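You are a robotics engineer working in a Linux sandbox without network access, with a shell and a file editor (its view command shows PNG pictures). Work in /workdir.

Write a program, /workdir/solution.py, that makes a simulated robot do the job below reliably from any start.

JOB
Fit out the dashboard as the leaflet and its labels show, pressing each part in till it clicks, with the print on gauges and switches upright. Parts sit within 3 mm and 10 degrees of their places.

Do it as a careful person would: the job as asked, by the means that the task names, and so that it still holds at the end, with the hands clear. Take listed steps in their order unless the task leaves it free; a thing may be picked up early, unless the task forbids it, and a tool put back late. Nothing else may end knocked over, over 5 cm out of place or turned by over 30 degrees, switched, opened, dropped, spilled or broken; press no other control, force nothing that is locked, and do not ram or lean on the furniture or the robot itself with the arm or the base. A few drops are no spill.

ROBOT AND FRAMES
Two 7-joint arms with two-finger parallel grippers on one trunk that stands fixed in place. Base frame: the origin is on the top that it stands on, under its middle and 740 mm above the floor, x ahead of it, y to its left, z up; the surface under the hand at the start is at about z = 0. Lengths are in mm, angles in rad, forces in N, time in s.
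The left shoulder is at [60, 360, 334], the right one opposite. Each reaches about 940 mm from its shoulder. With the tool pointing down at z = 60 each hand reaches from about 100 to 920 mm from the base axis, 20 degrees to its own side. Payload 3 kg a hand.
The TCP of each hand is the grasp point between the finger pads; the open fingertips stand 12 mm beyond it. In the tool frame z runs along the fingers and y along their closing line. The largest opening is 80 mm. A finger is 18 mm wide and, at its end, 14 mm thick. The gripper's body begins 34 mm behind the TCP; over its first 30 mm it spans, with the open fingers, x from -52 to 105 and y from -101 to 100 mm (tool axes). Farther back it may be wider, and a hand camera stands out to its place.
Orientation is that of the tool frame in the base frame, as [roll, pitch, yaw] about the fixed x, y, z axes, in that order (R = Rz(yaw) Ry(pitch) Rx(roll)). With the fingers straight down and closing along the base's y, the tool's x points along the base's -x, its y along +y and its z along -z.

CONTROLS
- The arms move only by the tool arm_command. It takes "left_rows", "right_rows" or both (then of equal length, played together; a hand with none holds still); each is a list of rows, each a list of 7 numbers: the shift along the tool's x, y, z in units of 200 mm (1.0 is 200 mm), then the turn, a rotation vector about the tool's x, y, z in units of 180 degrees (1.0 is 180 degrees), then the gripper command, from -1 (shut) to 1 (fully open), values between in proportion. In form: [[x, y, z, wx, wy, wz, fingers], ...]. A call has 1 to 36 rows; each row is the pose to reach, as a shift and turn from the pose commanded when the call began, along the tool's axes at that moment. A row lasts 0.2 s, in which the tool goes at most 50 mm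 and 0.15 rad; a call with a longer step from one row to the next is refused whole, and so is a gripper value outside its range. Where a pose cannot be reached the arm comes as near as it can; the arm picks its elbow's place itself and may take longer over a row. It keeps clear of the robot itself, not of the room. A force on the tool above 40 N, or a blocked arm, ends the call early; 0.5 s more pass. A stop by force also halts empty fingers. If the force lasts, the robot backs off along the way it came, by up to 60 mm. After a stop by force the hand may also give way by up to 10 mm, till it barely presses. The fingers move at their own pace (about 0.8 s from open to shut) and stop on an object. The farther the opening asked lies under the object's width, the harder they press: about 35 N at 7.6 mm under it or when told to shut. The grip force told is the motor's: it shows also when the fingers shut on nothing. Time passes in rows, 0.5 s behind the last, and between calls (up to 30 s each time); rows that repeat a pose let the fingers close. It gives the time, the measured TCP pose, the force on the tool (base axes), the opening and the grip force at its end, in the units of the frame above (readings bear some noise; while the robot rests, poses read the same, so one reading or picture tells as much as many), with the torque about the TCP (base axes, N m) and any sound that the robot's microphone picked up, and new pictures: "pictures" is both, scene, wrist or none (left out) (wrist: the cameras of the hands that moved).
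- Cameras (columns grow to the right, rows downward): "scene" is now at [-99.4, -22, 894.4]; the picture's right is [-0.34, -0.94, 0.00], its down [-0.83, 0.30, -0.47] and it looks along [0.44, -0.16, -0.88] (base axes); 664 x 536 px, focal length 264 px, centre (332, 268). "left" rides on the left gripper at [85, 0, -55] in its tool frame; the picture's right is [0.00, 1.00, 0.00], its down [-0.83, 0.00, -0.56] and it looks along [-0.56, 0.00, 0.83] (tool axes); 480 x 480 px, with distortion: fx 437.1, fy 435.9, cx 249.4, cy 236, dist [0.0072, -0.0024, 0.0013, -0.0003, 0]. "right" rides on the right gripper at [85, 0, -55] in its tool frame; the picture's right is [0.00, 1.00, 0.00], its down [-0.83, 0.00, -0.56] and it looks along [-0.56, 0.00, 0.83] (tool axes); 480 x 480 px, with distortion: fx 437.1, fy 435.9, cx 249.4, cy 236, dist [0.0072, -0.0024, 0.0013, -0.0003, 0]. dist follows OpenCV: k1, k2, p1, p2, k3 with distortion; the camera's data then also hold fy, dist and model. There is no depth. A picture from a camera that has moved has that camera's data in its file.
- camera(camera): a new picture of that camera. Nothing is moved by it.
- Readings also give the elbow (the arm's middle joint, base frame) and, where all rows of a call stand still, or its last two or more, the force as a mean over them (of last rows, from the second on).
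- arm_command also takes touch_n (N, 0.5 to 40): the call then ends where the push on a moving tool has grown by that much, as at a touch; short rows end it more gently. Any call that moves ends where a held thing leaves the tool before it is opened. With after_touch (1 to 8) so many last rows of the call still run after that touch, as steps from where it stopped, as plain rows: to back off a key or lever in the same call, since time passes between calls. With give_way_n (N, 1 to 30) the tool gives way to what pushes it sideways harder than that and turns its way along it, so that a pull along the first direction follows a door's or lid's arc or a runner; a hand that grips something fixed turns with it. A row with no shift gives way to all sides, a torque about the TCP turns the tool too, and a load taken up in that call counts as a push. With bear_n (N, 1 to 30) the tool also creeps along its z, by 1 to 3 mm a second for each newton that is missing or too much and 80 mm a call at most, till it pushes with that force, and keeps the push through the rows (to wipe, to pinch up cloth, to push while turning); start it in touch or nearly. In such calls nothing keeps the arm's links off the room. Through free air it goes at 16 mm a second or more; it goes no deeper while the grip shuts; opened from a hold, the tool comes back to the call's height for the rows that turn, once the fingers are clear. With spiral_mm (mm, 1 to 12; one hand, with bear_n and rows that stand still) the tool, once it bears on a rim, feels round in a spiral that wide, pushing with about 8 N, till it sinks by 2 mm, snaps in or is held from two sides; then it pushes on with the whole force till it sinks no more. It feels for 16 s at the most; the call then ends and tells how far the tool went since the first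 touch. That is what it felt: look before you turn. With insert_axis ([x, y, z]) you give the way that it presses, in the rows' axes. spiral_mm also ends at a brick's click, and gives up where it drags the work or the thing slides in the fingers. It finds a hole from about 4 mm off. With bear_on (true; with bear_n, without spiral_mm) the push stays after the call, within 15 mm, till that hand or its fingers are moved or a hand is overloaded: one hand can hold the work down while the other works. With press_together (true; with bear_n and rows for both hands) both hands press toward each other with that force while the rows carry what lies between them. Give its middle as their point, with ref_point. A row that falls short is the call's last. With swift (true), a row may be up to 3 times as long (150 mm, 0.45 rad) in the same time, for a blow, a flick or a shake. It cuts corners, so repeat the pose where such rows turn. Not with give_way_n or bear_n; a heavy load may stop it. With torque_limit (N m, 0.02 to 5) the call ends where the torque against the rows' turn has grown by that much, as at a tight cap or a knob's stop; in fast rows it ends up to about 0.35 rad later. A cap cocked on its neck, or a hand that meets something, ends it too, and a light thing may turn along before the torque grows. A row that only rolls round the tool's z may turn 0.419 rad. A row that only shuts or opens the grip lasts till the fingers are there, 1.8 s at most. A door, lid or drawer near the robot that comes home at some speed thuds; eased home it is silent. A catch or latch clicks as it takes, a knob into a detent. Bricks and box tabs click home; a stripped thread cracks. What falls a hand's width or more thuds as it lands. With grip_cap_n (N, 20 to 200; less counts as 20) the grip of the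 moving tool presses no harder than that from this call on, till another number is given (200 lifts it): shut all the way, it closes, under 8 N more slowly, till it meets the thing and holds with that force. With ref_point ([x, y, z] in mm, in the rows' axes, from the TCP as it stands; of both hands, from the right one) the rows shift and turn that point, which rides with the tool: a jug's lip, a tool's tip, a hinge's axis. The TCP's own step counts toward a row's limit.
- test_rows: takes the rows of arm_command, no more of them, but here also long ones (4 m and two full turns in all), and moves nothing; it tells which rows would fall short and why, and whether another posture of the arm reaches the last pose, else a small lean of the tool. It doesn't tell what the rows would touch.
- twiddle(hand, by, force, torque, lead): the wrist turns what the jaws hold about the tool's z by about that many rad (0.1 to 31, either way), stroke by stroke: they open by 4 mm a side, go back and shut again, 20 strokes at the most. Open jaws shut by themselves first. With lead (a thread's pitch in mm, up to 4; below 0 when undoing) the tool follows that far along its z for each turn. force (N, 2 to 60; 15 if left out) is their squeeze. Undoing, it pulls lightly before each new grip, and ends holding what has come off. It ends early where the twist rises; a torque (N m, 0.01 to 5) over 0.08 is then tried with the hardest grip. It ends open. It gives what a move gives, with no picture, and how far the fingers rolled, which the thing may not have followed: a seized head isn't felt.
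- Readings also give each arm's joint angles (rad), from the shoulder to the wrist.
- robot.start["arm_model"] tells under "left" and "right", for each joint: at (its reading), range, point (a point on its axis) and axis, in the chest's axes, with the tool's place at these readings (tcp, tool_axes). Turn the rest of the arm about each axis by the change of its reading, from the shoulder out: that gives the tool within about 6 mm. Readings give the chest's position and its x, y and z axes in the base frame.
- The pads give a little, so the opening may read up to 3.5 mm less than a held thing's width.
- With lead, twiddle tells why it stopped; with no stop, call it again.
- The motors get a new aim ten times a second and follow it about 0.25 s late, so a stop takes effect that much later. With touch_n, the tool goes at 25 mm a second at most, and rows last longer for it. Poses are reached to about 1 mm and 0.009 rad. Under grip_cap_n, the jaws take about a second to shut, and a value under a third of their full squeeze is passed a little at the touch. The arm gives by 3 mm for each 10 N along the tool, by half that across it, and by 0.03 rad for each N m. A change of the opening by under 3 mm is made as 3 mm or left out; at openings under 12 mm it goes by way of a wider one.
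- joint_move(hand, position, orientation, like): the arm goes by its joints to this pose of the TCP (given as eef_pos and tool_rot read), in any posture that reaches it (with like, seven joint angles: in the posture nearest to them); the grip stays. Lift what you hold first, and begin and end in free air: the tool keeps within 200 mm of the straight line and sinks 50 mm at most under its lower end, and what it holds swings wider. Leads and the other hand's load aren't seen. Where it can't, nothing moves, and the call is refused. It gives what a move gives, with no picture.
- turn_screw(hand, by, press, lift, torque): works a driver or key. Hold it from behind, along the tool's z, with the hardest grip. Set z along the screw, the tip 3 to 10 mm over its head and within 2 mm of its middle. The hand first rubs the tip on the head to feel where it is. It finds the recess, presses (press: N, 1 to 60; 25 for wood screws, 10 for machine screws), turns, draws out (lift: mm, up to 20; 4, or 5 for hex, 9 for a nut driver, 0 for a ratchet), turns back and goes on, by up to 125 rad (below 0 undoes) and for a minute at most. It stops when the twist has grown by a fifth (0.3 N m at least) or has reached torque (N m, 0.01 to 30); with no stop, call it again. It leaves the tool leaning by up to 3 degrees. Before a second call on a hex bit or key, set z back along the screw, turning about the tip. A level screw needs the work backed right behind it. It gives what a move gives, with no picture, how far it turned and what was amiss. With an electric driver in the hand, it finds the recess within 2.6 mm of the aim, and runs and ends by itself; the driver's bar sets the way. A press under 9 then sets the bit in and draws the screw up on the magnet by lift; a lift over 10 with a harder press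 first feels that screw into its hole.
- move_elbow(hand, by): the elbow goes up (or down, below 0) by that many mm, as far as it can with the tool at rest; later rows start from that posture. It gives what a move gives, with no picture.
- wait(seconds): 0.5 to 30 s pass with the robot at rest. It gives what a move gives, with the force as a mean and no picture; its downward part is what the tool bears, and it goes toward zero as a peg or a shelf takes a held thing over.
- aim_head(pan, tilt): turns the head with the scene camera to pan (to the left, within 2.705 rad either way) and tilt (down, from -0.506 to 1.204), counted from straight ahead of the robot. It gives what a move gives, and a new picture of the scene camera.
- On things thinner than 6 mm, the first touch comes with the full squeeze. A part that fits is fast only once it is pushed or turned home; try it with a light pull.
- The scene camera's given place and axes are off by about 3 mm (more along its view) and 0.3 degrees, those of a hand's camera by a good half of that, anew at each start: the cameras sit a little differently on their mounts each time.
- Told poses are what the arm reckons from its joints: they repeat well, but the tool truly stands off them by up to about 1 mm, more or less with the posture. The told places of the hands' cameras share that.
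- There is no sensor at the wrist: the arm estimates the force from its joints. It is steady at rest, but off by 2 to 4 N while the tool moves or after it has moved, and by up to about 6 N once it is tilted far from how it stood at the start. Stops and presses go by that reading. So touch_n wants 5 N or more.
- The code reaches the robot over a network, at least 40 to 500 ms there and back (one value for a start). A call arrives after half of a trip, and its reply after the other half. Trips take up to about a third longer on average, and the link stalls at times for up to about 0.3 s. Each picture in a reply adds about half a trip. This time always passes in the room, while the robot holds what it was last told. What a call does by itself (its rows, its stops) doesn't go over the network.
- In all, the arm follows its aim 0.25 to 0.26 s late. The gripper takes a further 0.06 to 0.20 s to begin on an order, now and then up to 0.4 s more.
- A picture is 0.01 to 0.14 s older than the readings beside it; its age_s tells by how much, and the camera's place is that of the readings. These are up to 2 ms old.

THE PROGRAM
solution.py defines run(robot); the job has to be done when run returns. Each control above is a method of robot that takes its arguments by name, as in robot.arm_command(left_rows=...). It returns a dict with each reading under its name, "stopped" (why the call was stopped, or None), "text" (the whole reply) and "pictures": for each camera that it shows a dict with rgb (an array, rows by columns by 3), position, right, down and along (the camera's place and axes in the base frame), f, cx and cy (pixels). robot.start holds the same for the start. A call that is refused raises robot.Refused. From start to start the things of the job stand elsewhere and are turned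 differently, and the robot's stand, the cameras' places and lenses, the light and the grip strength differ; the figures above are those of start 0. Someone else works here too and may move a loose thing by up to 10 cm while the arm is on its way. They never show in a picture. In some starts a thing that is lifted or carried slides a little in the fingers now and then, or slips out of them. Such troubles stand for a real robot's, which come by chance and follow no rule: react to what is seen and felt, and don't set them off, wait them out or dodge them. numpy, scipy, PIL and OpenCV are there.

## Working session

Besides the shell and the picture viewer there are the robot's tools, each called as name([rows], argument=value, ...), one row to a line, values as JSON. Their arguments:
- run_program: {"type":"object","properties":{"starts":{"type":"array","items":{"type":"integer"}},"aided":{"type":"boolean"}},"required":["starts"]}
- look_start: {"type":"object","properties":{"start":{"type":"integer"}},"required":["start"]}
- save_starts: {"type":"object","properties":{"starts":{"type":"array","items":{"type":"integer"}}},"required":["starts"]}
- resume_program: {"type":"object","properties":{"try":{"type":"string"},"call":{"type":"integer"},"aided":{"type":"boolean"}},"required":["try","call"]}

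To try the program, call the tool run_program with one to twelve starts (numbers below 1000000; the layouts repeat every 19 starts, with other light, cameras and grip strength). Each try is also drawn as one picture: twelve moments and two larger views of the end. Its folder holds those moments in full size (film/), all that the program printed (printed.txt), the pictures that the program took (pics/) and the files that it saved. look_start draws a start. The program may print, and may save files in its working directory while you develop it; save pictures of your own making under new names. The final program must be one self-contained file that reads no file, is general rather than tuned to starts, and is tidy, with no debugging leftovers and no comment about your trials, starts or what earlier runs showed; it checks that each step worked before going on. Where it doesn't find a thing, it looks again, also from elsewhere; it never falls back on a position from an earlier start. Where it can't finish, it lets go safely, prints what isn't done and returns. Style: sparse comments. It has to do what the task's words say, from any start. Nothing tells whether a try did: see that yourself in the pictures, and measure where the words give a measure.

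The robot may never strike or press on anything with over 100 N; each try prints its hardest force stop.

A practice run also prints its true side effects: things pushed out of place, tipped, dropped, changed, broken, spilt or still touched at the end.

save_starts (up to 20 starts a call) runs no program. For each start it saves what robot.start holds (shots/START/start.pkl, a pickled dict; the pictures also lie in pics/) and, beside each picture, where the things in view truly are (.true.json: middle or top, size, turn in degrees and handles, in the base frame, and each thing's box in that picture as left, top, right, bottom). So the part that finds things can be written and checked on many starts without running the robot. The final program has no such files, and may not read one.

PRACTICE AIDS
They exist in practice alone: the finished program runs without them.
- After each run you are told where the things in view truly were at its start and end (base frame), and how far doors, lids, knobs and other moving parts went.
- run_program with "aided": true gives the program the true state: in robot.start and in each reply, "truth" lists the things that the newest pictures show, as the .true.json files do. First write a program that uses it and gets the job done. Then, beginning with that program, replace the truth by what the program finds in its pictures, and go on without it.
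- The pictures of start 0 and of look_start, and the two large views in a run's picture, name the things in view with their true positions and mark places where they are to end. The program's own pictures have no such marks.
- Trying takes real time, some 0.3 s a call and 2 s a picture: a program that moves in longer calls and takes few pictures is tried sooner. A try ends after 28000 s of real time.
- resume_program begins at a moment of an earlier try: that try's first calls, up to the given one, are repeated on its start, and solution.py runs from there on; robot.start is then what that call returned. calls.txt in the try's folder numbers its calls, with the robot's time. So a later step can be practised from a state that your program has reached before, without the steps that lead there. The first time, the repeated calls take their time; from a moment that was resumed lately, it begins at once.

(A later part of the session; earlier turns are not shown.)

```bash
cd /workdir && cat src/p2_body.py
```

```text
# ---------------------------------------------------------------- obstacles and motion

def box(T, size, centre=(0, 0, 0)):
    return inv(T @ pose(centre)), np.array(size) / 2


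def box_gaps(centres, radii, boxes):
    """Least distance from each set of balls to the boxes."""
    least = np.full(centres.shape[:-2], np.inf)
    for back, half in boxes:
        d = abs(carry(back, centres)) - half
        d = norm(np.maximum(d, 0), axis=-1) + np.minimum(d.max(-1), 0)
        least = np.minimum(least, (d - radii).min(-1))
    return least


def finger_balls(opening):
    one = np.array([(x, 7, z, 7) for x in (-3, 3) for z in (5, -4)] + [(0, 12, -15, 10), (0, 17, -27, 11)], float)
    one[:, 1] += opening / 2
    return np.vstack([one, one * (1, -1, 1, 1)])


def tool_balls(opening):
    """The fingers and the underside of the hand, more finely than the arm's balls."""
    under = ([(x, y, -46, 12) for x in (-14, 14) for y in range(-90, 91, 20)]
             + [(x, y, -50, 12) for x in (-40, 76, 94) for y in (-10, 10)])
    return np.vstack([finger_balls(opening), under])


class Body:
    """The robot: its readings, and moves that keep clear of the room."""

    def __init__(self, robot):
        self.robot = robot
        self.readings = dict(robot.start)
        chest = np.array(self.readings["chest position"])
        self.arm = {h: Arm(self.readings["arm_model"][h], chest) for h in HANDS}
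        self.opening = {h: self.readings[h + "_opening"] for h in HANDS}
        self.load = {h: np.zeros((0, 4)) for h in HANDS}
        self.clicks = 0
        self.walls, self.tall, self.low = [], [], []
        self.random = np.random.default_rng(0)

    def call(self, name, **arguments):
        reply = getattr(self.robot, name)(**arguments)
        before = {h: self.joints(h) for h in HANDS}  #dev
        self.readings.update(reply)
        for h in HANDS:  #dev
            if name == "arm_command" and norm(self.joints(h) - before[h]) > 0.5: log(f"    drift {h} {(self.joints(h) - before[h]).round(2).tolist()}")  #dev
            if name == "joint_move" and h == arguments["hand"] and norm(self.joints(h) - arguments["like"]) > 0.5: log(f"    unlike {h} {(self.joints(h) - arguments['like']).round(2).tolist()}")  #dev
        for line in reply["text"].splitlines():  #dev
            if line.startswith("heard") and line != "heard: snap" or "left the tool" in line or "passed its limit" in line or "block" in line or "slid" in line: log("    ! " + name + " " + line[:200])  #dev
        heard = " ".join(line for line in reply["text"].splitlines() if line.startswith("heard"))
        self.clicks += "snap" in heard or "click" in heard
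        return reply.get("stopped") or ""

    def tool(self, hand):
        turn = Rotation.from_euler("xyz", self.readings[hand + "_tool_rot"]).as_rotvec()
        return pose(self.readings[hand + "_eef_pos"], turn)

    def joints(self, hand):
        return np.array(self.readings[hand + "_joint angles"])

    def width(self, hand):
        return self.readings[hand + "_opening"]

    def balls(self, hand):
        return self.arm[hand].balls(self.joints(hand))

    def rows(self, hand, target, step):
        change = inv(self.tool(hand)) @ target
        shift, turn = change[:3, 3], turn_of(change)
        count = min(int(max(norm(shift) / step, norm(turn) / 0.1)) + 1, 33)
        fingers = float(np.clip(self.opening[hand] / 40 - 1, -1, 1))
        return [[*(shift * k / count / 200).tolist(), *(turn * k / count / np.pi).tolist(), fingers]
                for k in range(1, count + 1)]

    def slide(self, hand, target, step=25.0, **options):
        """A short straight move; gives why it stopped, if it did."""
        return self.call("arm_command", **{hand + "_rows": self.rows(hand, target, step)}, **options)

    def can_slide(self, hand, target):
        reply = self.robot.test_rows(**{hand + "_rows": self.rows(hand, target, 25.0)})
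        return "fall short" not in reply["text"]

    def stay(self, hand, count=1, **options):
        rows = self.rows(hand, self.tool(hand), 1.0) * count
        return self.call("arm_command", **{hand + "_rows": rows}, **options)

    def grip(self, hand, opening):
        self.opening[hand] = opening
        self.stay(hand, 2)

    def room(self, hand, Q, other, moving=False):
        """Room to spare at these postures; a moving arm keeps well above the low things too."""
        arm = self.arm[hand]
        centres, T = arm.shape(Q)
        free, radius = centres[:, arm.link > 1], arm.radius[arm.link > 1]
        found = [arm.own_room(centres), gaps(free, radius, other) - 30,
                 box_gaps(free, radius, self.walls) - 50, box_gaps(free, radius, self.tall) - 10 - 12 * moving,
                 (free[..., 2] - radius).min(1) - 8]
        if moving:
            tips = np.vstack([finger_balls(self.opening[hand])[[0, 6]] + (0, 0, 0, 8), self.load[hand]])
            free = np.concatenate([free, tips[:, :3] @ T[:, :3, :3].swapaxes(1, 2) + T[:, None, :3, 3]], 1)
            radius = np.concatenate([radius, tips[:, 3]])
            found += [box_gaps(free, radius, self.tall + self.low) - 15,
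                      gaps(free, radius, np.vstack([other, MAST_BALLS])) - 5, -300 * T[:, 2, 2] - 60]
        return np.min(found, 0)

    def fixed_balls(self, hand):
        """What stays in place of an arm however it turns."""
        arm = self.arm[hand]
        return np.vstack([self.balls(hand)[arm.link == 0], (*arm.shoulder, 62)])

    def reach(self, hand, poses):
        """Cost and postures of the best way to run through nearby tool poses; None if there is none."""
        arm, other = self.arm[hand], self.fixed_balls(OTHER[hand])
        ways, cost = None, 0
        for T in reversed(poses):
            Q = arm.postures(T)
            Q = Q[(arm.slack(Q) > 0.08) & (Q[:, 3] > 0.62)]
            if ways is not None and len(Q):
                step = norm(ways[0][:, None] - Q, axis=2)
                Q, cost = Q[step.argmin(1)], cost + np.where(step.min(1) < 0.9, 0, np.inf)
            if not len(Q):
                return None
            spare = self.room(hand, Q, other)
            strain = (0.5 * Q[:, 2] ** 2 + 0.5 * Q[:, 4] ** 2 + 2 * np.exp(-arm.slack(Q) / 0.15)
                      + 2 * np.exp((0.62 - Q[:, 3]) / 0.2) + 2 * np.exp(-abs(spare) / 12))
            cost = cost + np.where(spare > 0, strain / len(poses), np.inf)
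            keep = np.isfinite(cost)
            if not keep.any():
                return None
            ways, cost = [W[keep] for W in [Q] + (ways or [])], cost[keep]
        best = cost.argmin()
        return cost[best], np.array([W[best] for W in ways])

    def route(self, hand, goal):
        """Postures from here to the goal with free straight runs of the joints between them."""
        arm, start, other = self.arm[hand], self.joints(hand), self.balls(OTHER[hand])
        tight = np.minimum(self.room(hand, np.array([start, goal]), other, True) - 4, 0)

        def free(a, b):
            Q = np.linspace(a, b, int(norm(b - a) / 0.04) + 2)
            away = np.array([norm(Q - start, axis=1), norm(Q - goal, axis=1)])
            allowed = (tight[:, None] * np.clip(1.5 - away / 0.5, 0, 1)).min(0)
            return (self.room(hand, Q, other, True) >= allowed).all()

        if free(start, goal):
            return [goal]
        trees = [[[start]], [[goal]]]
        for attempt in range(1500):
            mine, theirs = trees[attempt % 2], trees[1 - attempt % 2]
            aim = start + self.random.random() * (goal - start) + self.random.normal(0, 0.25 + attempt / 600, 7)
            aim = np.clip(aim, arm.low + 0.08, arm.high - 0.08)
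            near = min(mine, key=lambda way: norm(way[-1] - aim))
            aim = near[-1] + (aim - near[-1]) * min(1, 0.8 / norm(aim - near[-1]))
            if not free(near[-1], aim):
                continue
            mine.append(near + [aim])
            facing = min(theirs, key=lambda way: norm(way[-1] - aim))
            if free(aim, facing[-1]):
                way = (mine[-1] + facing[::-1])[::-1 if attempt % 2 else 1]
                short = [0]
                while short[-1] < len(way) - 1:
                    here = short[-1]
                    short.append(next(k for k in range(len(way) - 1, here, -1)
                                      if k == here + 1 or free(way[here], way[k])))
                return [way[k] for k in short[1:]]
        raise Trouble(f"no free way for the {hand} arm")

    def swing(self, hand, goal):
        """Runs the joints to a posture, in pieces over which the tool goes nearly straight."""
        arm, start = self.arm[hand], self.joints(hand)
        if self.dropped(hand):
            return
        T = arm.shape(np.linspace(start, goal, 11))[1]
        path = T[:, :3, 3]
        bow = norm(path - np.linspace(path[0], path[-1], 11), axis=1).max()
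        if bow > 90 or path[:, 2].min() < min(path[0, 2], path[-1, 2]) - 25:
            self.swing(hand, (start + goal) / 2)
            return self.swing(hand, goal)
        turn = Rotation.from_matrix(T[-1, :3, :3]).as_euler("xyz")
        try:
            stopped = self.call("joint_move", hand=hand, position=path[-1].tolist(),
                                orientation=turn.tolist(), like=goal.tolist())
        except self.robot.Refused as refusal:
            raise Trouble(f"the {hand} arm refused a move: {refusal}") from None
        if stopped and not self.dropped(hand):
            raise Trouble(f"the {hand} arm stopped: {stopped}")

    def dropped(self, hand):
        return len(self.load[hand]) > 0 and self.width(hand) < 2

    def travel(self, hand, goal):
        if norm(goal - self.joints(hand)) > 0.02:
            for q in self.route(hand, goal):
                self.swing(hand, q)

    def rests(self, hand):
        """Folded postures all round the arm's own foot."""
        found = []
        for heading, (far, high) in itertools.product(np.arange(-3, 3.01, 0.2), ((330, 330), (330, 480))):
            where = self.arm[hand].shoulder[:2] + far * np.array([np.cos(heading), np.sin(heading)])
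            Q = self.arm[hand].postures(tool_down((*where, high), heading))
            if len(Q):
                found.append(Q[(Q[:, 2] ** 2 + Q[:, 4] ** 2).argmin()])
        Q = np.array(found)
        return Q[(abs(Q[:, [2, 4]]).max(1) < 0.3) & (self.arm[hand].slack(Q) > 0.08)]

    def make_way(self, hand, balls, margin=70.0):
        """Folds an arm away from the given balls, unless it is as well where it is."""
        arm, here = self.arm[hand], self.joints(hand)
        Q = self.rests(hand)
        Q = np.vstack([here, Q[self.room(hand, Q, self.balls(OTHER[hand]), True) > 10]])
        centres = arm.shape(Q)[0][:, arm.link > 0]
        gap = (norm(centres[:, :, None] - balls[:, :3], axis=3) - arm.radius[arm.link > 0, None]).min(1) - balls[:, 3]
        cost = (np.maximum(margin - gap, 0) ** 2).sum(1) ** 0.5 + 3 * norm(Q - here, axis=1)
        cost[1:] += 5
        for k in cost.argsort()[:4]:
            try:
                return self.travel(hand, Q[k])
            except Trouble:
                continue

    def approach(self, hand, postures):
        """Clears the other arm from these postures and goes to the first of them."""
        arm = self.arm[hand]
        passing = np.vstack([postures, np.linspace(self.joints(hand), postures[0], 5)[1:-1]])
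        balls = np.vstack([arm.balls(q)[arm.link > 1] for q in passing])
        if gaps(balls[:, :3], balls[:, 3], self.balls(OTHER[hand])) < 60:
            self.make_way(hand, self.balls(OTHER[hand]), 50)
            self.make_way(OTHER[hand], balls)
        self.travel(hand, postures[0])
```

```bash
cd /workdir && cat src/p3_shapes.py src/p4_picture.py
```

```text
# ---------------------------------------------------------------- shapes

COLOURS = dict(bench=(110, 128, 110), black=(36, 36, 35), hollow=(18, 18, 18), dark=(56, 56, 56),
               slate=(90, 96, 100), grey=(132, 134, 135), steel=(150, 151, 143), glass=(106, 122, 114),
               white=(230, 230, 220), paper=(190, 188, 175), red=(190, 52, 46), orange=(225, 120, 45),
               yellow=(210, 180, 45), green=(50, 135, 70), blue=(55, 95, 175), purple=(115, 60, 140),
               tan=(190, 155, 100), wood=(145, 110, 70))


def tone(rgb):
    """Lightness and two tints, all 0 for the bench."""
    level = np.log((np.asarray(rgb, np.float32) + 20) / np.add(COLOURS["bench"], 20, dtype=np.float32))
    return level @ np.array([[1 / 6, 1, 0], [1 / 6, -1, -1], [1 / 6, 0, 1]], np.float32)


def circle(radius, x=0.0, y=0.0):
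    angles = np.arange(32) * np.pi / 16
    return np.column_stack([x + radius * np.cos(angles), y + radius * np.sin(angles)])


def oblong(width, length, x=0.0, y=0.0, yaw=0.0):
    corners = np.array([(-1, -1, 0), (1, -1, 0), (1, 1, 0), (-1, 1, 0)]) * (width / 2, length / 2, 0)
    return carry(flat(x, y, 0, yaw), corners)[:, :2]


class Solid:
    """A convex prism, or a hole of that form; its top may have another outline and a slope."""

    def __init__(self, outline, low, high, colour, top=None, slope=0.0, hole=False):
        top = outline if top is None else top
        self.foot = np.column_stack([outline, np.full(len(outline), low)])
        self.head = np.column_stack([top, high + slope * top[:, 1]])
        along = np.roll(self.foot, -1, 0) - self.foot
        self.normal = np.vstack([np.cross(along, self.head - self.foot), -UP, (0, -slope, 1)])
        self.normal /= norm(self.normal, axis=1, keepdims=True)
        self.offset = np.sum(self.normal * np.vstack([self.foot, self.foot[0], self.head[0]]), 1)
        self.colours = [colour] * len(outline) + ["hollow" if hole else colour, colour]
        self.corners = np.vstack([self.foot, self.head])
        self.middle = self.corners.mean(0)
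        self.radius = norm(self.corners - self.middle, axis=1).max()
        self.hole = hole

    def placed(self, T):
        new = copy.copy(self)
        new.foot, new.head, new.corners, new.middle = (carry(T, p) for p in (self.foot, self.head, self.corners, self.middle))
        new.normal = self.normal @ T[:3, :3].T
        new.offset = self.offset + new.normal @ T[:3, 3]
        return new

    def edges(self, spacing):
        """Points on the edges, each with its direction and its two faces."""
        n = len(self.foot)
        for k in range(n):
            after = (k + 1) % n
            for a, b, faces in ((self.foot[k], self.foot[after], (k, n)),
                                (self.head[k], self.head[after], (k, n if self.hole else n + 1)),
                                (self.foot[after], self.head[after], (k, after))):
                count = round(norm(b - a) / spacing + 0.25)
                for share in (np.arange(count) + 0.5) / max(count, 1):
                    yield a + share * (b - a), (b - a) / norm(b - a), faces

    def gap(self, points):
        outside = points @ self.normal.T - self.offset
        side, end = outside[:, :-2].max(1), outside[:, -2:].max(1)
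        return np.where((side > 0) & (end > 0), np.hypot(side, end), np.maximum(side, end))

    def meet(self, origin, rays):
        """Depth and face at which rays of unit length meet it."""
        slant = rays @ self.normal.T
        depth = (self.offset - self.normal @ origin) / np.where(slant == 0, 1e-9, slant)
        enter, leave = np.where(slant < 0, depth, -np.inf), np.where(slant < 0, np.inf, depth)
        near, face = enter.max(1), enter.argmax(1)
        met = (near < leave.min(1)) & (near > 0)
        if self.hole:
            met, face = met & (face == len(self.normal) - 1), leave.argmin(1)
        return np.where(met, near, np.inf), face


class Shape:
    """Coloured solids in one frame."""

    def __init__(self, solids, spacing=2.5):
        self.solids = solids
        self.first = np.cumsum([0] + [len(s.normal) for s in solids])
        self.tones = tone([COLOURS[c] for s in solids for c in s.colours])
        self.normals = np.vstack([-s.normal if s.hole else s.normal for s in solids])
        self.corners = np.vstack([s.corners for s in solids if not s.hole])
        low, high = self.corners.min(0), self.corners.max(0)
        self.middle, self.size = (low + high) / 2, high - low
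        self.radius = norm(self.corners - self.middle, axis=1).max()
        edges = [(point, way, np.add(faces, first)) for s, first in zip(solids, self.first)
                 for point, way, faces in s.edges(spacing)]
        self.points, self.ways, self.sides = (np.array(c) for c in zip(*edges))


def joined(things, spacing=2.5):
    return Shape([solid.placed(T) for shape, T in things for solid in shape.solids], spacing)


def render(things, origin, rays):
    """What rays meet among (shape, pose) pairs: the thing's number or -1, the face and the tone."""
    depth, tones = np.full(len(rays), np.inf), np.zeros((len(rays), 3), np.float32)
    which, face = np.full(len(rays), -1), np.zeros(len(rays), int)
    for number, (shape, T) in enumerate(things):
        start, ways = carry(inv(T), origin), rays @ T[:3, :3]
        shaded = shape.tones + np.outer(0.25 * (shape.normals @ T[2, :3] - 1), (1, 0, 0))
        for solid, first in zip(shape.solids, shape.first):
            to = solid.middle - start
            near = np.flatnonzero(to @ to - (ways @ to) ** 2 < solid.radius ** 2)
            if len(near):
                far, met = solid.meet(start, ways[near])
                front = far < depth[near]
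                near, met = near[front], met[front] + first
                depth[near], which[near], face[near], tones[near] = far[front], number, met, shaded[met]
    return which, face, tones


def clearance(balls, things):
    """Least distance from the balls to the (shape, pose) pairs."""
    least = np.inf
    for shape, T in things:
        centres = carry(inv(T), balls[:, :3])
        if (norm(centres - shape.middle, axis=1) - balls[:, 3]).min() < shape.radius + 30:
            least = min(least, *((s.gap(centres) - balls[:, 3]).min() for s in shape.solids if not s.hole))
    return least


def finger_outlines(opening):
    """Corners of convex pieces that cover the fingers, in the tool frame."""
    tip = [(x, y, z) for x in (-9.5, 9.5) for y, z in ((0, -13), (0, 12.5), (16, 12.5), (20, -13))]
    root = [(x, y, z) for x in (-12, 12) for y, z in ((4, -10), (20, -10), (4, -40), (70, -40))]
    return [(np.array(piece) + (0, opening / 2, 0)) * (1, side, 1) for piece in (tip, root) for side in (-1, 1)]


def gauge(colour):
    return Shape([Solid(circle(25.7), 0, 31, "steel"), Solid(circle(29), 31, 37.5, "glass"),
                  Solid(circle(29), 37.5, 39.8, "steel", circle(27)), Solid(circle(25.2), 39.8, 40, colour)])


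def switch(colour):
    return Shape([Solid(oblong(19.4, 35.4), 0, 22.5, "black"), Solid(oblong(24.4, 47), 22.5, 25.3, "black"),
                  Solid(oblong(22.3, 42.3), 25.3, 34.4, colour, slope=0.1),
                  Solid(oblong(12.5, 5.5, 0, 12.1), 34.4, 34.5, "black", slope=0.1)])


def fuse(colour):
    return Shape([Solid(oblong(14.5, 0.8), 0, 6.3, "steel"), Solid(oblong(17.3, 3.6), 6.3, 16.8, colour),
                  Solid(oblong(19, 5), 16.8, 18.7, colour)], 1.2)


def label(colour, width, length):
    return Shape([Solid(oblong(width, length), 0.4, 0.5, colour)])


SWITCH_COLOURS = dict(NAV="green", ANCHOR="white", BILGE="blue", HORN="red", DECK="yellow", PUMP="orange")
FUSE_COLOURS = {"5 A": "tan", "3 A": "purple", "10 A": "red", "15 A": "blue", "20 A": "yellow", "30 A": "green"}
COLUMNS = -120 + 39.0 * np.arange(6)
PANEL_TOP = 46.0
PANEL = Shape(
    [Solid(oblong(300, 216), -5, 0, "slate"), Solid(oblong(300, 216), -PANEL_TOP, -5, "wood"),
     Solid(oblong(224, 18, -22.5, -78), 0, 9, "dark")]
    + [Solid(circle(r, u, v), -5, 0.01, "slate", hole=True)
       for u, v, r in ((-100, 66, 26.1), (-27, 66, 26.1), (46, 66, 26.1), (115, 68, 14.15), (121, -8, 11.25))]
    + [Solid(oblong(21.6, 37.3, u, -8), -5, 0.01, "slate", hole=True) for u in COLUMNS]
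    + [Solid(oblong(15.9, 3.4, u, -78), 2, 9.01, "black", hole=True) for u in COLUMNS], 4)
STAND = Shape([Solid(oblong(222, 44), 0, 3.2, "black"), Solid(oblong(222, 44), 3.2, 15.7, "wood")])
STAND_SLOTS = [flat(x, 0, 9.4) for x in range(-90, 91, 36)]
LEAFLET = Shape([Solid(oblong(420, 4), 0, 265, "white", oblong(420, 4, 0, 135))], 8)
COVER = Shape([Solid(oblong(231, 25), 0, 25.8, "glass")]
              + [Solid(oblong(30, 25, x), 25.8, 26, "red") for x in (-100.5, 100.5)])
OUTLET = Shape([Solid(circle(13.1), 0, 5.4, "glass"), Solid(circle(13.3), 5.4, 35.6, "black"),
                Solid(circle(17.9), 35.6, 43.6, "black"), Solid(circle(10.4), 20, 43.61, "hollow", hole=True)])
STOP = Shape([Solid(circle(10.7), 0, 26, "black"), Solid(circle(15.4), 26, 33.9, "yellow"),
              Solid(circle(12), 33.9, 40.9, "red"), Solid(circle(12), 40.9, 44, "red", circle(8))])
CAP = Shape([Solid(circle(9), 0, 8, "grey"), Solid(circle(16), 8, 15.8, "grey"),
             Solid(circle(16), 15.8, 17.2, "grey", circle(15))])
NEEDLE = carry(flat(0, -5.7, 40.4, 2.54), np.outer(np.arange(5, 21), (1, 0, 0)))


# ---------------------------------------------------------------- pictures

SHADOW = 0.22  # a step in lightness at an outline that shade alone can undo


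def bench_colour(rgb):
    """The colour of the green bench in a picture, as a list that is empty where little of it shows."""
    pixels = rgb[::3, ::3].reshape(-1, 3).astype(float)
    green = np.log(pixels + 1) @ (-0.5, 1, -0.5)
    bench = (green > 0.09) & (green < 0.28) & (pixels[:, 1] > 50)
    return [np.median(pixels[bench], 0)] if bench.mean() > 0.08 else []


class Picture:
    """A picture with its camera, and the fitting of shapes to it."""

    def __init__(self, data, bench):
        self.origin = np.array(data["position"], float)
        self.axes = Rotation.from_matrix([data["right"], data["down"], data["along"]]).as_matrix()
        self.focal = np.array([data["f"], data.get("fy", data["f"])])
        self.centre = np.array([data["cx"], data["cy"]])
        self.lens = np.array(data.get("dist", np.zeros(5)), float)
        self.tones = tone(cv2.GaussianBlur((data["rgb"] / bench * COLOURS["bench"]).astype(np.float32), (0, 0), 0.6))
        self.clear = np.ones(data["rgb"].shape[:2], np.uint8)
        self.clear[[0, 1, -2, -1]] = self.clear[:, [0, 1, -2, -1]] = 0

    def hide(self, corners):
        cv2.fillConvexPoly(self.clear, cv2.convexHull(self.project(corners).astype(np.int32)), 0)

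    def hide_balls(self, balls):
        for ball in balls[(balls[:, :3] - self.origin) @ self.axes[2] > 1.5 * balls[:, 3]]:
            across = np.linalg.svd(self.rays(ball[:3]))[2][1:]
            self.hide(ball[:3] + circle(ball[3]) @ across)

    def project(self, points):
        seen = (points - self.origin) @ self.axes.T
        x, y = (np.clip(seen[..., k] / np.maximum(seen[..., 2], 1), -2, 2) for k in (0, 1))
        k1, k2, p1, p2, k3 = self.lens
        square = x * x + y * y
        gain = 1 + square * (k1 + square * (k2 + square * k3)) + 2 * (p1 * y + p2 * x)
        return np.stack([x * gain + p2 * square, y * gain + p1 * square], -1) * self.focal + self.centre

    def rays(self, points):
        rays = points.reshape(-1, 3) - self.origin
        return rays / norm(rays, axis=1, keepdims=True)

    def sample(self, pixels):
        return cv2.remap(self.tones, pixels.astype(np.float32), None, cv2.INTER_LINEAR, borderMode=cv2.BORDER_REPLICATE)

    def shows(self, points):
        x, y = np.moveaxis(np.clip(np.rint(self.project(points)), 0, np.array(self.clear.shape[::-1]) - 1).astype(int), -1, 0)
        return self.clear[y, x] > 0

    def colours(self, patches, names):
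        """Shares out the named colours among patches of points, each to the one it suits best."""
        seen = np.array([np.median(self.sample(self.project(patch)[None])[0], 0) for patch in patches])
        cost = norm((seen[:, None] - tone([COLOURS[name] for name in names])) * (0.7, 1, 1), axis=2)
        return {names[k]: patch for patch, k in zip(*linear_sum_assignment(cost ** 2))}

    def needle(self, T):
        """The pose of a gauge, turned so that its red needle lies as in the picture; None if that is hidden."""
        yaws = np.radians(np.arange(360))
        points = carry(T, NEEDLE @ spin(UP, yaws).swapaxes(1, 2))
        red = self.sample(self.project(points))[..., 1]
        red = np.clip((red - np.median(red, 0)) * self.shows(points), 0, 0.6).mean(1)
        peak = np.maximum(red - 0.6 * red.max(), 0)
        return T @ flat(0, 0, 0, np.angle(peak @ np.exp(1j * yaws))) if red.max() > 0.08 else None

    def level(self, centre, cells, step):
        """A level grid round a point, and the picture's tones on it with the shade on the bench evened out."""
        ticks = step * np.arange(-cells, cells + 1)
        grid = np.stack(np.meshgrid(ticks, ticks, [0]), -1)[:, :, 0] + centre
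        tones, shown = self.sample(self.project(grid)), self.shows(grid)
        bare = (shown & (norm(tones[..., 1:], axis=2) < 0.07) & (abs(tones[..., 0]) < 0.3)).astype(np.float32)
        shade, weight = (cv2.GaussianBlur(a, (0, 0), 15 / step) for a in (tones[..., 0] * bare, bare))
        tones[..., 0] -= shade / (weight + 0.02)
        return grid, tones * shown[..., None], shown.astype(np.float32)

    def match(self, shape, rest, centre, radius, yaws):
        """Likeness (1 at best), yaw and place of the shape, lying as rest, for each cell within radius of centre."""
        corners = carry(rest, shape.corners)
        middle, top = carry(rest, shape.middle), corners[:, 2].max()
        centre = np.array([*centre[:2], top])
        step = max(np.sort(shape.size)[1] / 36, shape.radius / 60, norm(centre - self.origin) / self.focal[0] / 1.5, radius / 160)
        margin, wide = int(max(5, np.sort(shape.size)[1] / 8) / step) + 1, int(radius / step)
        slant = norm((centre - self.origin)[:2]) / (self.origin[2] - top)
        half = int((norm((corners - middle)[:, :2], axis=1).max() + min(slant, 1.5) * np.ptp(corners[:, 2])) / step) + margin
        grid, tones, shown = self.level(centre, half + wide, step)
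        energy = np.sum(tones ** 2, -1)
        rays = self.rays(grid[wide:wide + 2 * half + 1, wide:wide + 2 * half + 1])
        brush = cv2.getStructuringElement(cv2.MORPH_ELLIPSE, (2 * margin + 1,) * 2)
        likeness = []
        for yaw in yaws:
            which, _, sprite = render([(shape, flat(*centre[:2], 0, yaw) @ flat(*-middle[:2]) @ rest)], self.origin, rays)
            mask = cv2.dilate((which >= 0).reshape(2 * half + 1, -1).astype(np.float32), brush)
            sprite = cv2.GaussianBlur(sprite.reshape(*mask.shape, 3), (0, 0), 0.9)
            common, there, own = (cv2.matchTemplate(a, b, cv2.TM_CCORR) for a, b in (
                (tones, sprite), (energy, mask), (0.2 + 0.8 * shown, np.sum(sprite ** 2, -1))))
            likeness.append(2 * common / (there + own + 1e-3))
        return np.max(likeness, 0), yaws[np.argmax(likeness, 0)], grid[half:-half, half:-half, :2]

    def search(self, shape, rest, centre, radius, yaws, allowed=None, count=3):
        """The likeliest poses of a shape that lies as rest near centre, as (likeness, pose), best first."""
        likeness, _, places = self.match(shape, rest, centre, radius, yaws)
        if allowed:
            likeness[~allowed(places)] = -1
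        middle, found = carry(rest, shape.middle), []
        for _ in range(count):
            cell = np.unravel_index(likeness.argmax(), likeness.shape)
            if likeness[cell] < 0.25:
                break
            near, yaw, place = self.match(shape, rest, places[cell], 8 + 0.05 * norm(places[cell] - centre[:2]), yaws)
            best = np.unravel_index(near.argmax(), near.shape)
            found.append((near[best], flat(*place[best], 0, yaw[best]) @ flat(*-middle[:2]) @ rest))
            likeness[norm(places - places[cell], axis=2) < max(12, shape.radius / 3)] = -1
        return sorted(found, key=lambda pair: -pair[0])

    def edges(self, shape, T, others):
        """The shape's visible edge points, their pixels, the direction across and the change of tone there."""
        points = carry(T, shape.points)
        keep = np.flatnonzero(self.shows(points))
        points, pixels = points[keep], self.project(points[keep])
        sight = self.rays(points)
        aside = np.cross(sight, shape.ways[keep] @ T[:3, :3].T)
        aside *= norm(points - self.origin, axis=1, keepdims=True) / (norm(aside, axis=1, keepdims=True) + 1e-9)
        across = self.project(points + 1e-3 * aside) - pixels
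        across /= norm(across, axis=1, keepdims=True) + 1e-9
        things = [(shape, T), *others]
        own, inner, tones = False, True, []
        for side in (-1, 1):
            which, face, _ = render(things, self.origin, self.rays(points + side * 0.3 / self.focal[0] * aside))
            own = own | ((which == 0) & (face[:, None] == shape.sides[keep]).any(1))
            which, _, seen = render(things, self.origin, self.rays(points + side * 1.5 / self.focal[0] * aside))
            inner = inner & (which == 0)
            tones.append(seen)
        change = tones[1] - tones[0]
        change[:, 0] -= np.clip(change[:, 0], -SHADOW, SHADOW) * ~inner
        good = own & (norm(change, axis=1) > 0.12)
        return shape.points[keep][good], pixels[good], across[good], change[good]

    def fit(self, shape, T, spread, others=(), frame=None):
        """Moves a shape till its edges lie on the picture's; gives the pose and the share of edges found.

        spread tells how unsure T is, as a shift and a turn in frame."""
        frame = flat(*carry(T, shape.middle)) if frame is None else frame

        def moved(d):
            return frame @ pose(*np.split(d * spread, 2)) @ inv(frame) @ T

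        d, random, found = np.zeros(6), np.random.default_rng(0), 0.0
        for wide in (1.2, 0.4, 0.12, 0, 0):
            points, pixels, across, change = self.edges(shape, moved(d), others)
            if len(points) < 12:
                return T, 0.0
            slopes = np.column_stack([np.sum((self.project(carry(moved(d + e), points)) - pixels) * across, 1) / 0.01
                                      for e in 0.01 * np.eye(6)])
            sway = wide * np.median(norm(slopes, axis=1))
            reach = int(min(4 * sway, 90)) + 4
            steps = np.arange(-reach, reach + 1)
            contrast = norm(change, axis=1, keepdims=True)
            line = self.sample(pixels[:, None] + steps[:, None] * across[:, None])
            rise = np.sum(np.gradient(line, axis=1) * change[:, None], 2) / contrast ** 2
            weight = np.minimum(contrast[:, 0], 0.4) / np.minimum(contrast, 0.4).sum()
            each = np.arange(len(points))
            if wide:
                merit = cv2.dilate(np.clip(5 * rise - 0.2, 0, 1), np.ones((1, 1 + 2 * int(sway / 6))))
                merit = cv2.GaussianBlur(merit, (0, 1), 0.6 + sway / 8)
                merit[:, [0, -1]] = 0
                trials = wide * random.normal(size=(3000, 6)) * random.uniform(0.2, 1.2, (3000, 1))
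                hits = merit[each, np.clip(np.rint(trials @ slopes.T).astype(int) + reach, 0, 2 * reach)]
                d = d + trials[(hits @ weight - 0.004 * np.sum((d + trials) ** 2, 1)).argmax()]
                continue
            peak = (rise * np.exp(-steps ** 2 / 12))[:, 1:-1].argmax(1) + 1
            before, at, after = (rise[each, peak + k] for k in (-1, 0, 1))
            off = steps[peak] + np.clip((after - before) / np.maximum(4 * at - 2 * (before + after), 1e-6), -1, 1)
            weight, shift = weight * np.clip(10 * at - 0.3, 0, 1), np.zeros(6)
            for _ in range(6):
                trust = 40 * weight / (1 + (off - slopes @ shift) ** 2)
                shift = np.linalg.solve(slopes.T @ (trust[:, None] * slopes) + np.eye(6), slopes.T @ (trust * off) - d)
            d, found = d + shift, weight @ (abs(off - slopes @ shift) < 1.5)
        return moved(d), found
```

```bash
cd /workdir && cat src/p5_world.py
```

```text
# ---------------------------------------------------------------- the things on the bench

def turns(count, whole=2 * np.pi):
    return np.arange(count) * whole / count


@dataclass(eq=False)
class Kind:
    grips: list  # (heading of the hand, width between the pads, height of the TCP over the foot)
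    depth: float  # of the seated foot under the rim
    yaws: np.ndarray  # those to tell apart in a picture
    alike: np.ndarray  # turns that fit the seat as well
    ahead: float = 0.0  # of the TCP from the middle


GAUGE = Kind([(a, 58, 38) for a in turns(12)], 30, turns(1), turns(1))
SWITCH = Kind([(a + across, width, height) for a in turns(2) for across, width, height in
               ((0, 46.6, 32), (np.pi / 2, 24.4, 32), (np.pi / 2, 22.3, 39.5))], 22, turns(24), turns(1))
FUSE = Kind([(a, 5, 21) for a in turns(2)], 6.3, turns(12, np.pi), turns(2))
LID = Kind([(a, 25.5, 24) for a in turns(2)], 9, turns(45, np.pi), turns(2), 42)


def round_kind(width, height, depth):
    return Kind([(a, width, height) for a in turns(12)], depth, turns(1), turns(12))


@dataclass(eq=False)
class Part:
    name: str
    kind: Kind
    shape: Shape
    rim: np.ndarray = None  # middle of its hole's rim, in the panel's frame
    colour: str = ""  # tells it from the others of its kind
    pose: np.ndarray = None  # where it lies loose, if that is known
    last: np.ndarray = None  # where it was lost
    slot: np.ndarray = None  # its place in the fuse stand
    seat: np.ndarray = None  # its pose in the panel's frame, once it is in


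def parts_in_order():
    gauges = [Part(name + " gauge", GAUGE, gauge(colour), flat(u, 66), colour)
              for name, colour, u in (("FUEL", "white", -100), ("VOLTS", "dark", -27), ("TRIM", "blue", 46))]
    switches = [Part(name + " switch", SWITCH, switch(colour), None, colour) for name, colour in SWITCH_COLOURS.items()]
    fuses = [Part(name + " fuse", FUSE, fuse(colour), None, colour) for name, colour in FUSE_COLOURS.items()]
    return gauges + switches + fuses + [
        Part("fuse cover", LID, COVER, flat(-22.5, -78, 9)),
        Part("power outlet", round_kind(36, 43, 35), OUTLET, flat(115, 68)),
        Part("stop button", round_kind(30.4, 36, 26), STOP, flat(121, -8)),
        Part("outlet cap", round_kind(30, 17, 7), CAP, flat(115, 68, 9))]


def patch(T, width, length):
    return carry(T, [(x * width, y * length, 0) for x in np.linspace(-0.5, 0.5, 9) for y in np.linspace(-0.5, 0.5, 5)])


def top_of(part, T):
    width, length, height = part.shape.size
    return patch(T @ flat(0, 0, height - 1), 0.6 * width, 0.6 * length)


class World:
    """What is known of the bench, and the looking that keeps it up to date."""

    def __init__(self, body):
        self.body = body
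        self.parts = parts_in_order()
        self.stand = Part("fuse stand", Kind([], 0, turns(30, np.pi), turns(2)), STAND)
        self.board, self.labels = PANEL, []
        self.panel = self.leaflet = None
        self.bench = {}

    def of_kind(self, kind):
        return [part for part in self.parts if part.kind is kind]

    def loose(self):
        """All that should lie on the bench by itself."""
        return [part for part in self.parts + [self.stand] if part.seat is None and part.slot is None
                and (part.kind is not FUSE or part.last is not None)]

    def things(self, without=None):
        found = [(self.board, self.panel), (LEAFLET, self.leaflet)]
        return found + [(p.shape, p.pose) for p in self.parts + [self.stand] if p.pose is not None and p is not without]

    def place(self, part, T):
        """Notes where a part lies; None where it is lost."""
        part.last, part.pose = part.last if part.pose is None else part.pose, T
        for inside in self.parts if part is self.stand else ():
            if inside.slot is not None:
                inside.pose = None if T is None else T @ inside.slot

    def picture(self, camera, data=None):
        data = data or self.body.robot.camera(camera=camera)["pictures"][camera]
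        seen = self.bench.setdefault(camera, [])
        seen += bench_colour(data["rgb"])
        picture = Picture(data, np.median(seen, 0) if seen else COLOURS["bench"])
        picture.rgb, picture.bench = data["rgb"], np.median(seen, 0) if seen else COLOURS["bench"]  #dev
        for hand in HANDS:
            if hand != camera:
                picture.hide_balls(self.body.balls(hand))
                continue
            picture.hide_balls(self.body.fixed_balls(hand))
            for corners in finger_outlines(self.body.width(hand)):
                picture.hide(carry(self.body.tool(hand), corners))
        picture.hide_balls(MAST_BALLS[:-8])
        return picture

    def scene_pictures(self):
        """Pictures of the head camera: as it stands, then turned to either side."""
        yield self.picture("scene")
        for pan in (0.0, -0.6, 0.6):
            self.body.call("aim_head", pan=pan, tilt=1.05)
            yield self.picture("scene", self.body.readings["pictures"]["scene"])

    def find_panel(self):
        for picture in self.scene_pictures():
            for _, T in picture.search(PANEL, flat(0, 0, PANEL_TOP), np.array([450.0, 0]), 520, turns(48), count=1):
                T, found = picture.fit(PANEL, T, np.array([8, 8, 1, 0, 0, 0.06]))
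                guesses = itertools.product((-90, 0, 90), (160, 210, 260), [-PANEL_TOP], (-0.28, -0.1, 0.1, 0.28))
                fits = [picture.fit(LEAFLET, T @ flat(*guess), np.array([30, 20, 1, 0, 0, 0.07]), [(PANEL, T)])
                        for guess in guesses]
                leaflet, outline = max(fits, key=lambda fit: fit[1])
                if found > 0.6 and outline > 0.3:
                    self.panel, self.leaflet = T, leaflet
                    self.fence()
                    return picture
        raise Trouble("the dashboard and its leaflet are not in view")

    def fence(self):
        """Tells the arms what to keep clear of: the wall and its tin, the leaflet, and all that lies low."""
        floor = raised(self.panel, -PANEL_TOP)
        self.body.walls = [box(floor, (4000, 200, 4000), (0, 570, 0))]
        self.body.tall = [box(self.leaflet @ pose(turn=(-0.471, 0, 0)), (424, 14, 301), (0, 4, 148)),
                          box(self.leaflet, (424, 100, 160), (0, 143, 80)), box(floor, (110, 110, 125), (-670, 350, 62))]
        self.body.low = [box(floor, (4000, 4000, 90)), box(self.panel, (300, 216, 56))]

    def read_panel(self, picture):
        """Measures the panel closely and reads which colour belongs in which column."""
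        T, found = picture.fit(PANEL, self.panel, np.array([6, 6, 1.5, 0, 0, 0.015]))
        rows = ((SWITCH, -50, (22, 3), -8, 0), (FUSE, -100, (24, 10.5), -78, 9))
        if found < 0.45 or not picture.shows(carry(T, [(u, row[1], 0) for u in COLUMNS for row in rows])).all():
            return False
        for kind, v, (width, length), hole, rim in rows:
            patches = [patch(T @ flat(u, v), width - 2, length - 2) for u in COLUMNS]
            columns = picture.colours(patches, [part.colour for part in self.of_kind(kind)])
            for part in self.of_kind(kind):
                u = COLUMNS[columns[part.colour]]
                part.rim = flat(u, hole, rim)
                self.labels.append((label(part.colour, width, length), flat(u, v)))
        keep("panel", "", picture, T, found)  #dev
        shift = flat(*(T - self.panel)[:2, 3])
        for part in self.loose():
            part.pose = None if part.pose is None else shift @ part.pose
        self.panel, self.leaflet = T, shift @ self.leaflet
        self.rebuild()
        self.fence()
        return True

    def rebuild(self):
        seated = [(part.shape, part.seat) for part in self.parts if part.seat is not None and part.kind is not LID]
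        self.board = joined([(PANEL, np.eye(4))] + self.labels + seated, 3)

    def on_bench(self, places):
        v = (places - self.panel[:2, 3]) @ self.panel[:2, 1]
        return (v > -385) & (v < 450)

    def fits_in(self, part, T):
        """Whether no other known thing lies there."""
        spine = np.outer(np.linspace(-0.5, 0.5, 9), (max(part.shape.size[0] - part.shape.size[1], 0), 0, 0))
        others = [thing for thing in self.things(part) if part is not self.stand or thing[0].size[1] > 6]
        return clearance(np.column_stack([carry(T, spine + part.shape.middle), np.full(9, 5)]), others) > 0

    def survey(self, picture):
        """Looks for the missing parts in a picture of the head camera; each thing seen goes to its likest part."""
        picture.hide(carry(self.panel, PANEL.corners))
        picture.hide(carry(self.leaflet, LEAFLET.corners))
        found = [(likeness + part.shape.radius / 1500, part, T)
                 for part in self.loose() if part.pose is None and part.kind is not FUSE
                 for centre in carry(self.panel, [(-340, 0, 0), (340, 0, 0)])
                 for likeness, T in picture.search(part.shape, np.eye(4), centre, 320,
                                                   part.kind.yaws[::2] + yaw_of(self.panel), self.on_bench)]
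        for likeness, part, T in sorted(found, key=lambda one: -one[0]):
            if part.pose is None and likeness > 0.7 and self.fits_in(part, T):
                self.place(part, self.facing(part, T))

    def facing(self, part, T):
        """Of the poses that look alike, the one that is turned least from how the part last lay."""
        before = next(yaw_of(A) for A in (part.pose, part.last, self.panel) if A is not None)
        return min((T @ flat(0, 0, 0, a) for a in part.kind.alike), key=lambda A: abs(wrap(yaw_of(A) - before)))

    def measure(self, picture, part, centre, radius):
        """Finds a loose part closely in a hand's picture; tells whether it is within radius of centre."""
        shape, yaws = part.shape, part.kind.yaws + yaw_of(self.panel)
        inside = [(p.shape, p.slot) for p in self.parts if p.slot is not None and part is self.stand]
        others = [] if inside else self.things(part)
        colours = [p.colour for p in self.of_kind(part.kind) if p.seat is None and p.colour]
        spread = np.array([6, 6, 1.5, 0, 0, 0.7 * np.ptp(yaws) / len(yaws)])
        for likeness, T in picture.search(shape, np.eye(4), centre, radius, yaws):
            if likeness < 0.4:
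                break
            T, found = picture.fit(shape, self.facing(part, T), spread, others)
            if inside:
                T, _ = picture.fit(joined([(shape, np.eye(4))] + inside), T, spread / 4)
            log(f"  see {part.name} like {likeness:.2f} found {found:.2f} at {show(T)} " + ("" if part.pose is None else f"moved {norm((T - part.pose)[:2, 3]):.1f}")) if found > 0.3 else None  #dev
            keep('see', part.name, picture, T, likeness, found)  #dev
            if likeness / 2 + found < 0.95 or (colours and part.colour not in picture.colours([top_of(part, T)], colours)):
                continue
            T = picture.needle(T) if part.kind is GAUGE else T
            if T is not None:
                self.place(part, T)
                return True
        return False

    def in_sight(self, picture, part):
        points = np.vstack([top_of(part, part.pose), carry(part.pose, part.shape.corners)])
        which = render([(part.shape, part.pose)] + self.things(part), picture.origin, picture.rays(points[:45]))[0]
        return picture.shows(points).all() and (which == 0).all() and picture.rays(points)[0, 2] < -0.6

    def update(self, picture, sought=None):
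        """Checks the loose parts that should show in a hand's picture, and looks there for the missing ones."""
        for part in self.loose():
            if part.pose is not None and (part is sought or self.in_sight(picture, part)):
                if not self.measure(picture, part, part.pose[:3, 3], 22):
                    log(f"  LOST {part.name} at {show(part.pose)}")  #dev
                    keep('lost', part.name, picture, part.pose)  #dev
                    self.place(part, None)
        sight = picture.axes[2] * picture.origin[2] / -picture.axes[2, 2]
        for part in self.loose():
            if part.pose is None:
                self.measure(picture, part, picture.origin + sight, 0.6 * norm(sight))

    def read_stand(self, picture):
        """Reads which fuse is in which slot of the stand."""
        patches = [patch(self.stand.pose @ raised(slot, 18.7), 17, 3) for slot in STAND_SLOTS]
        if not picture.shows(np.array(patches)).all():
            return False
        slots = picture.colours(patches, list(FUSE_COLOURS.values()))
        log(f"  stand {list(slots)}")  #dev
        keep("stand", "", picture, self.stand.pose)  #dev
        for part in self.of_kind(FUSE):
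            part.slot = STAND_SLOTS[slots[part.colour]]
        self.place(self.stand, self.stand.pose)
        return True
```

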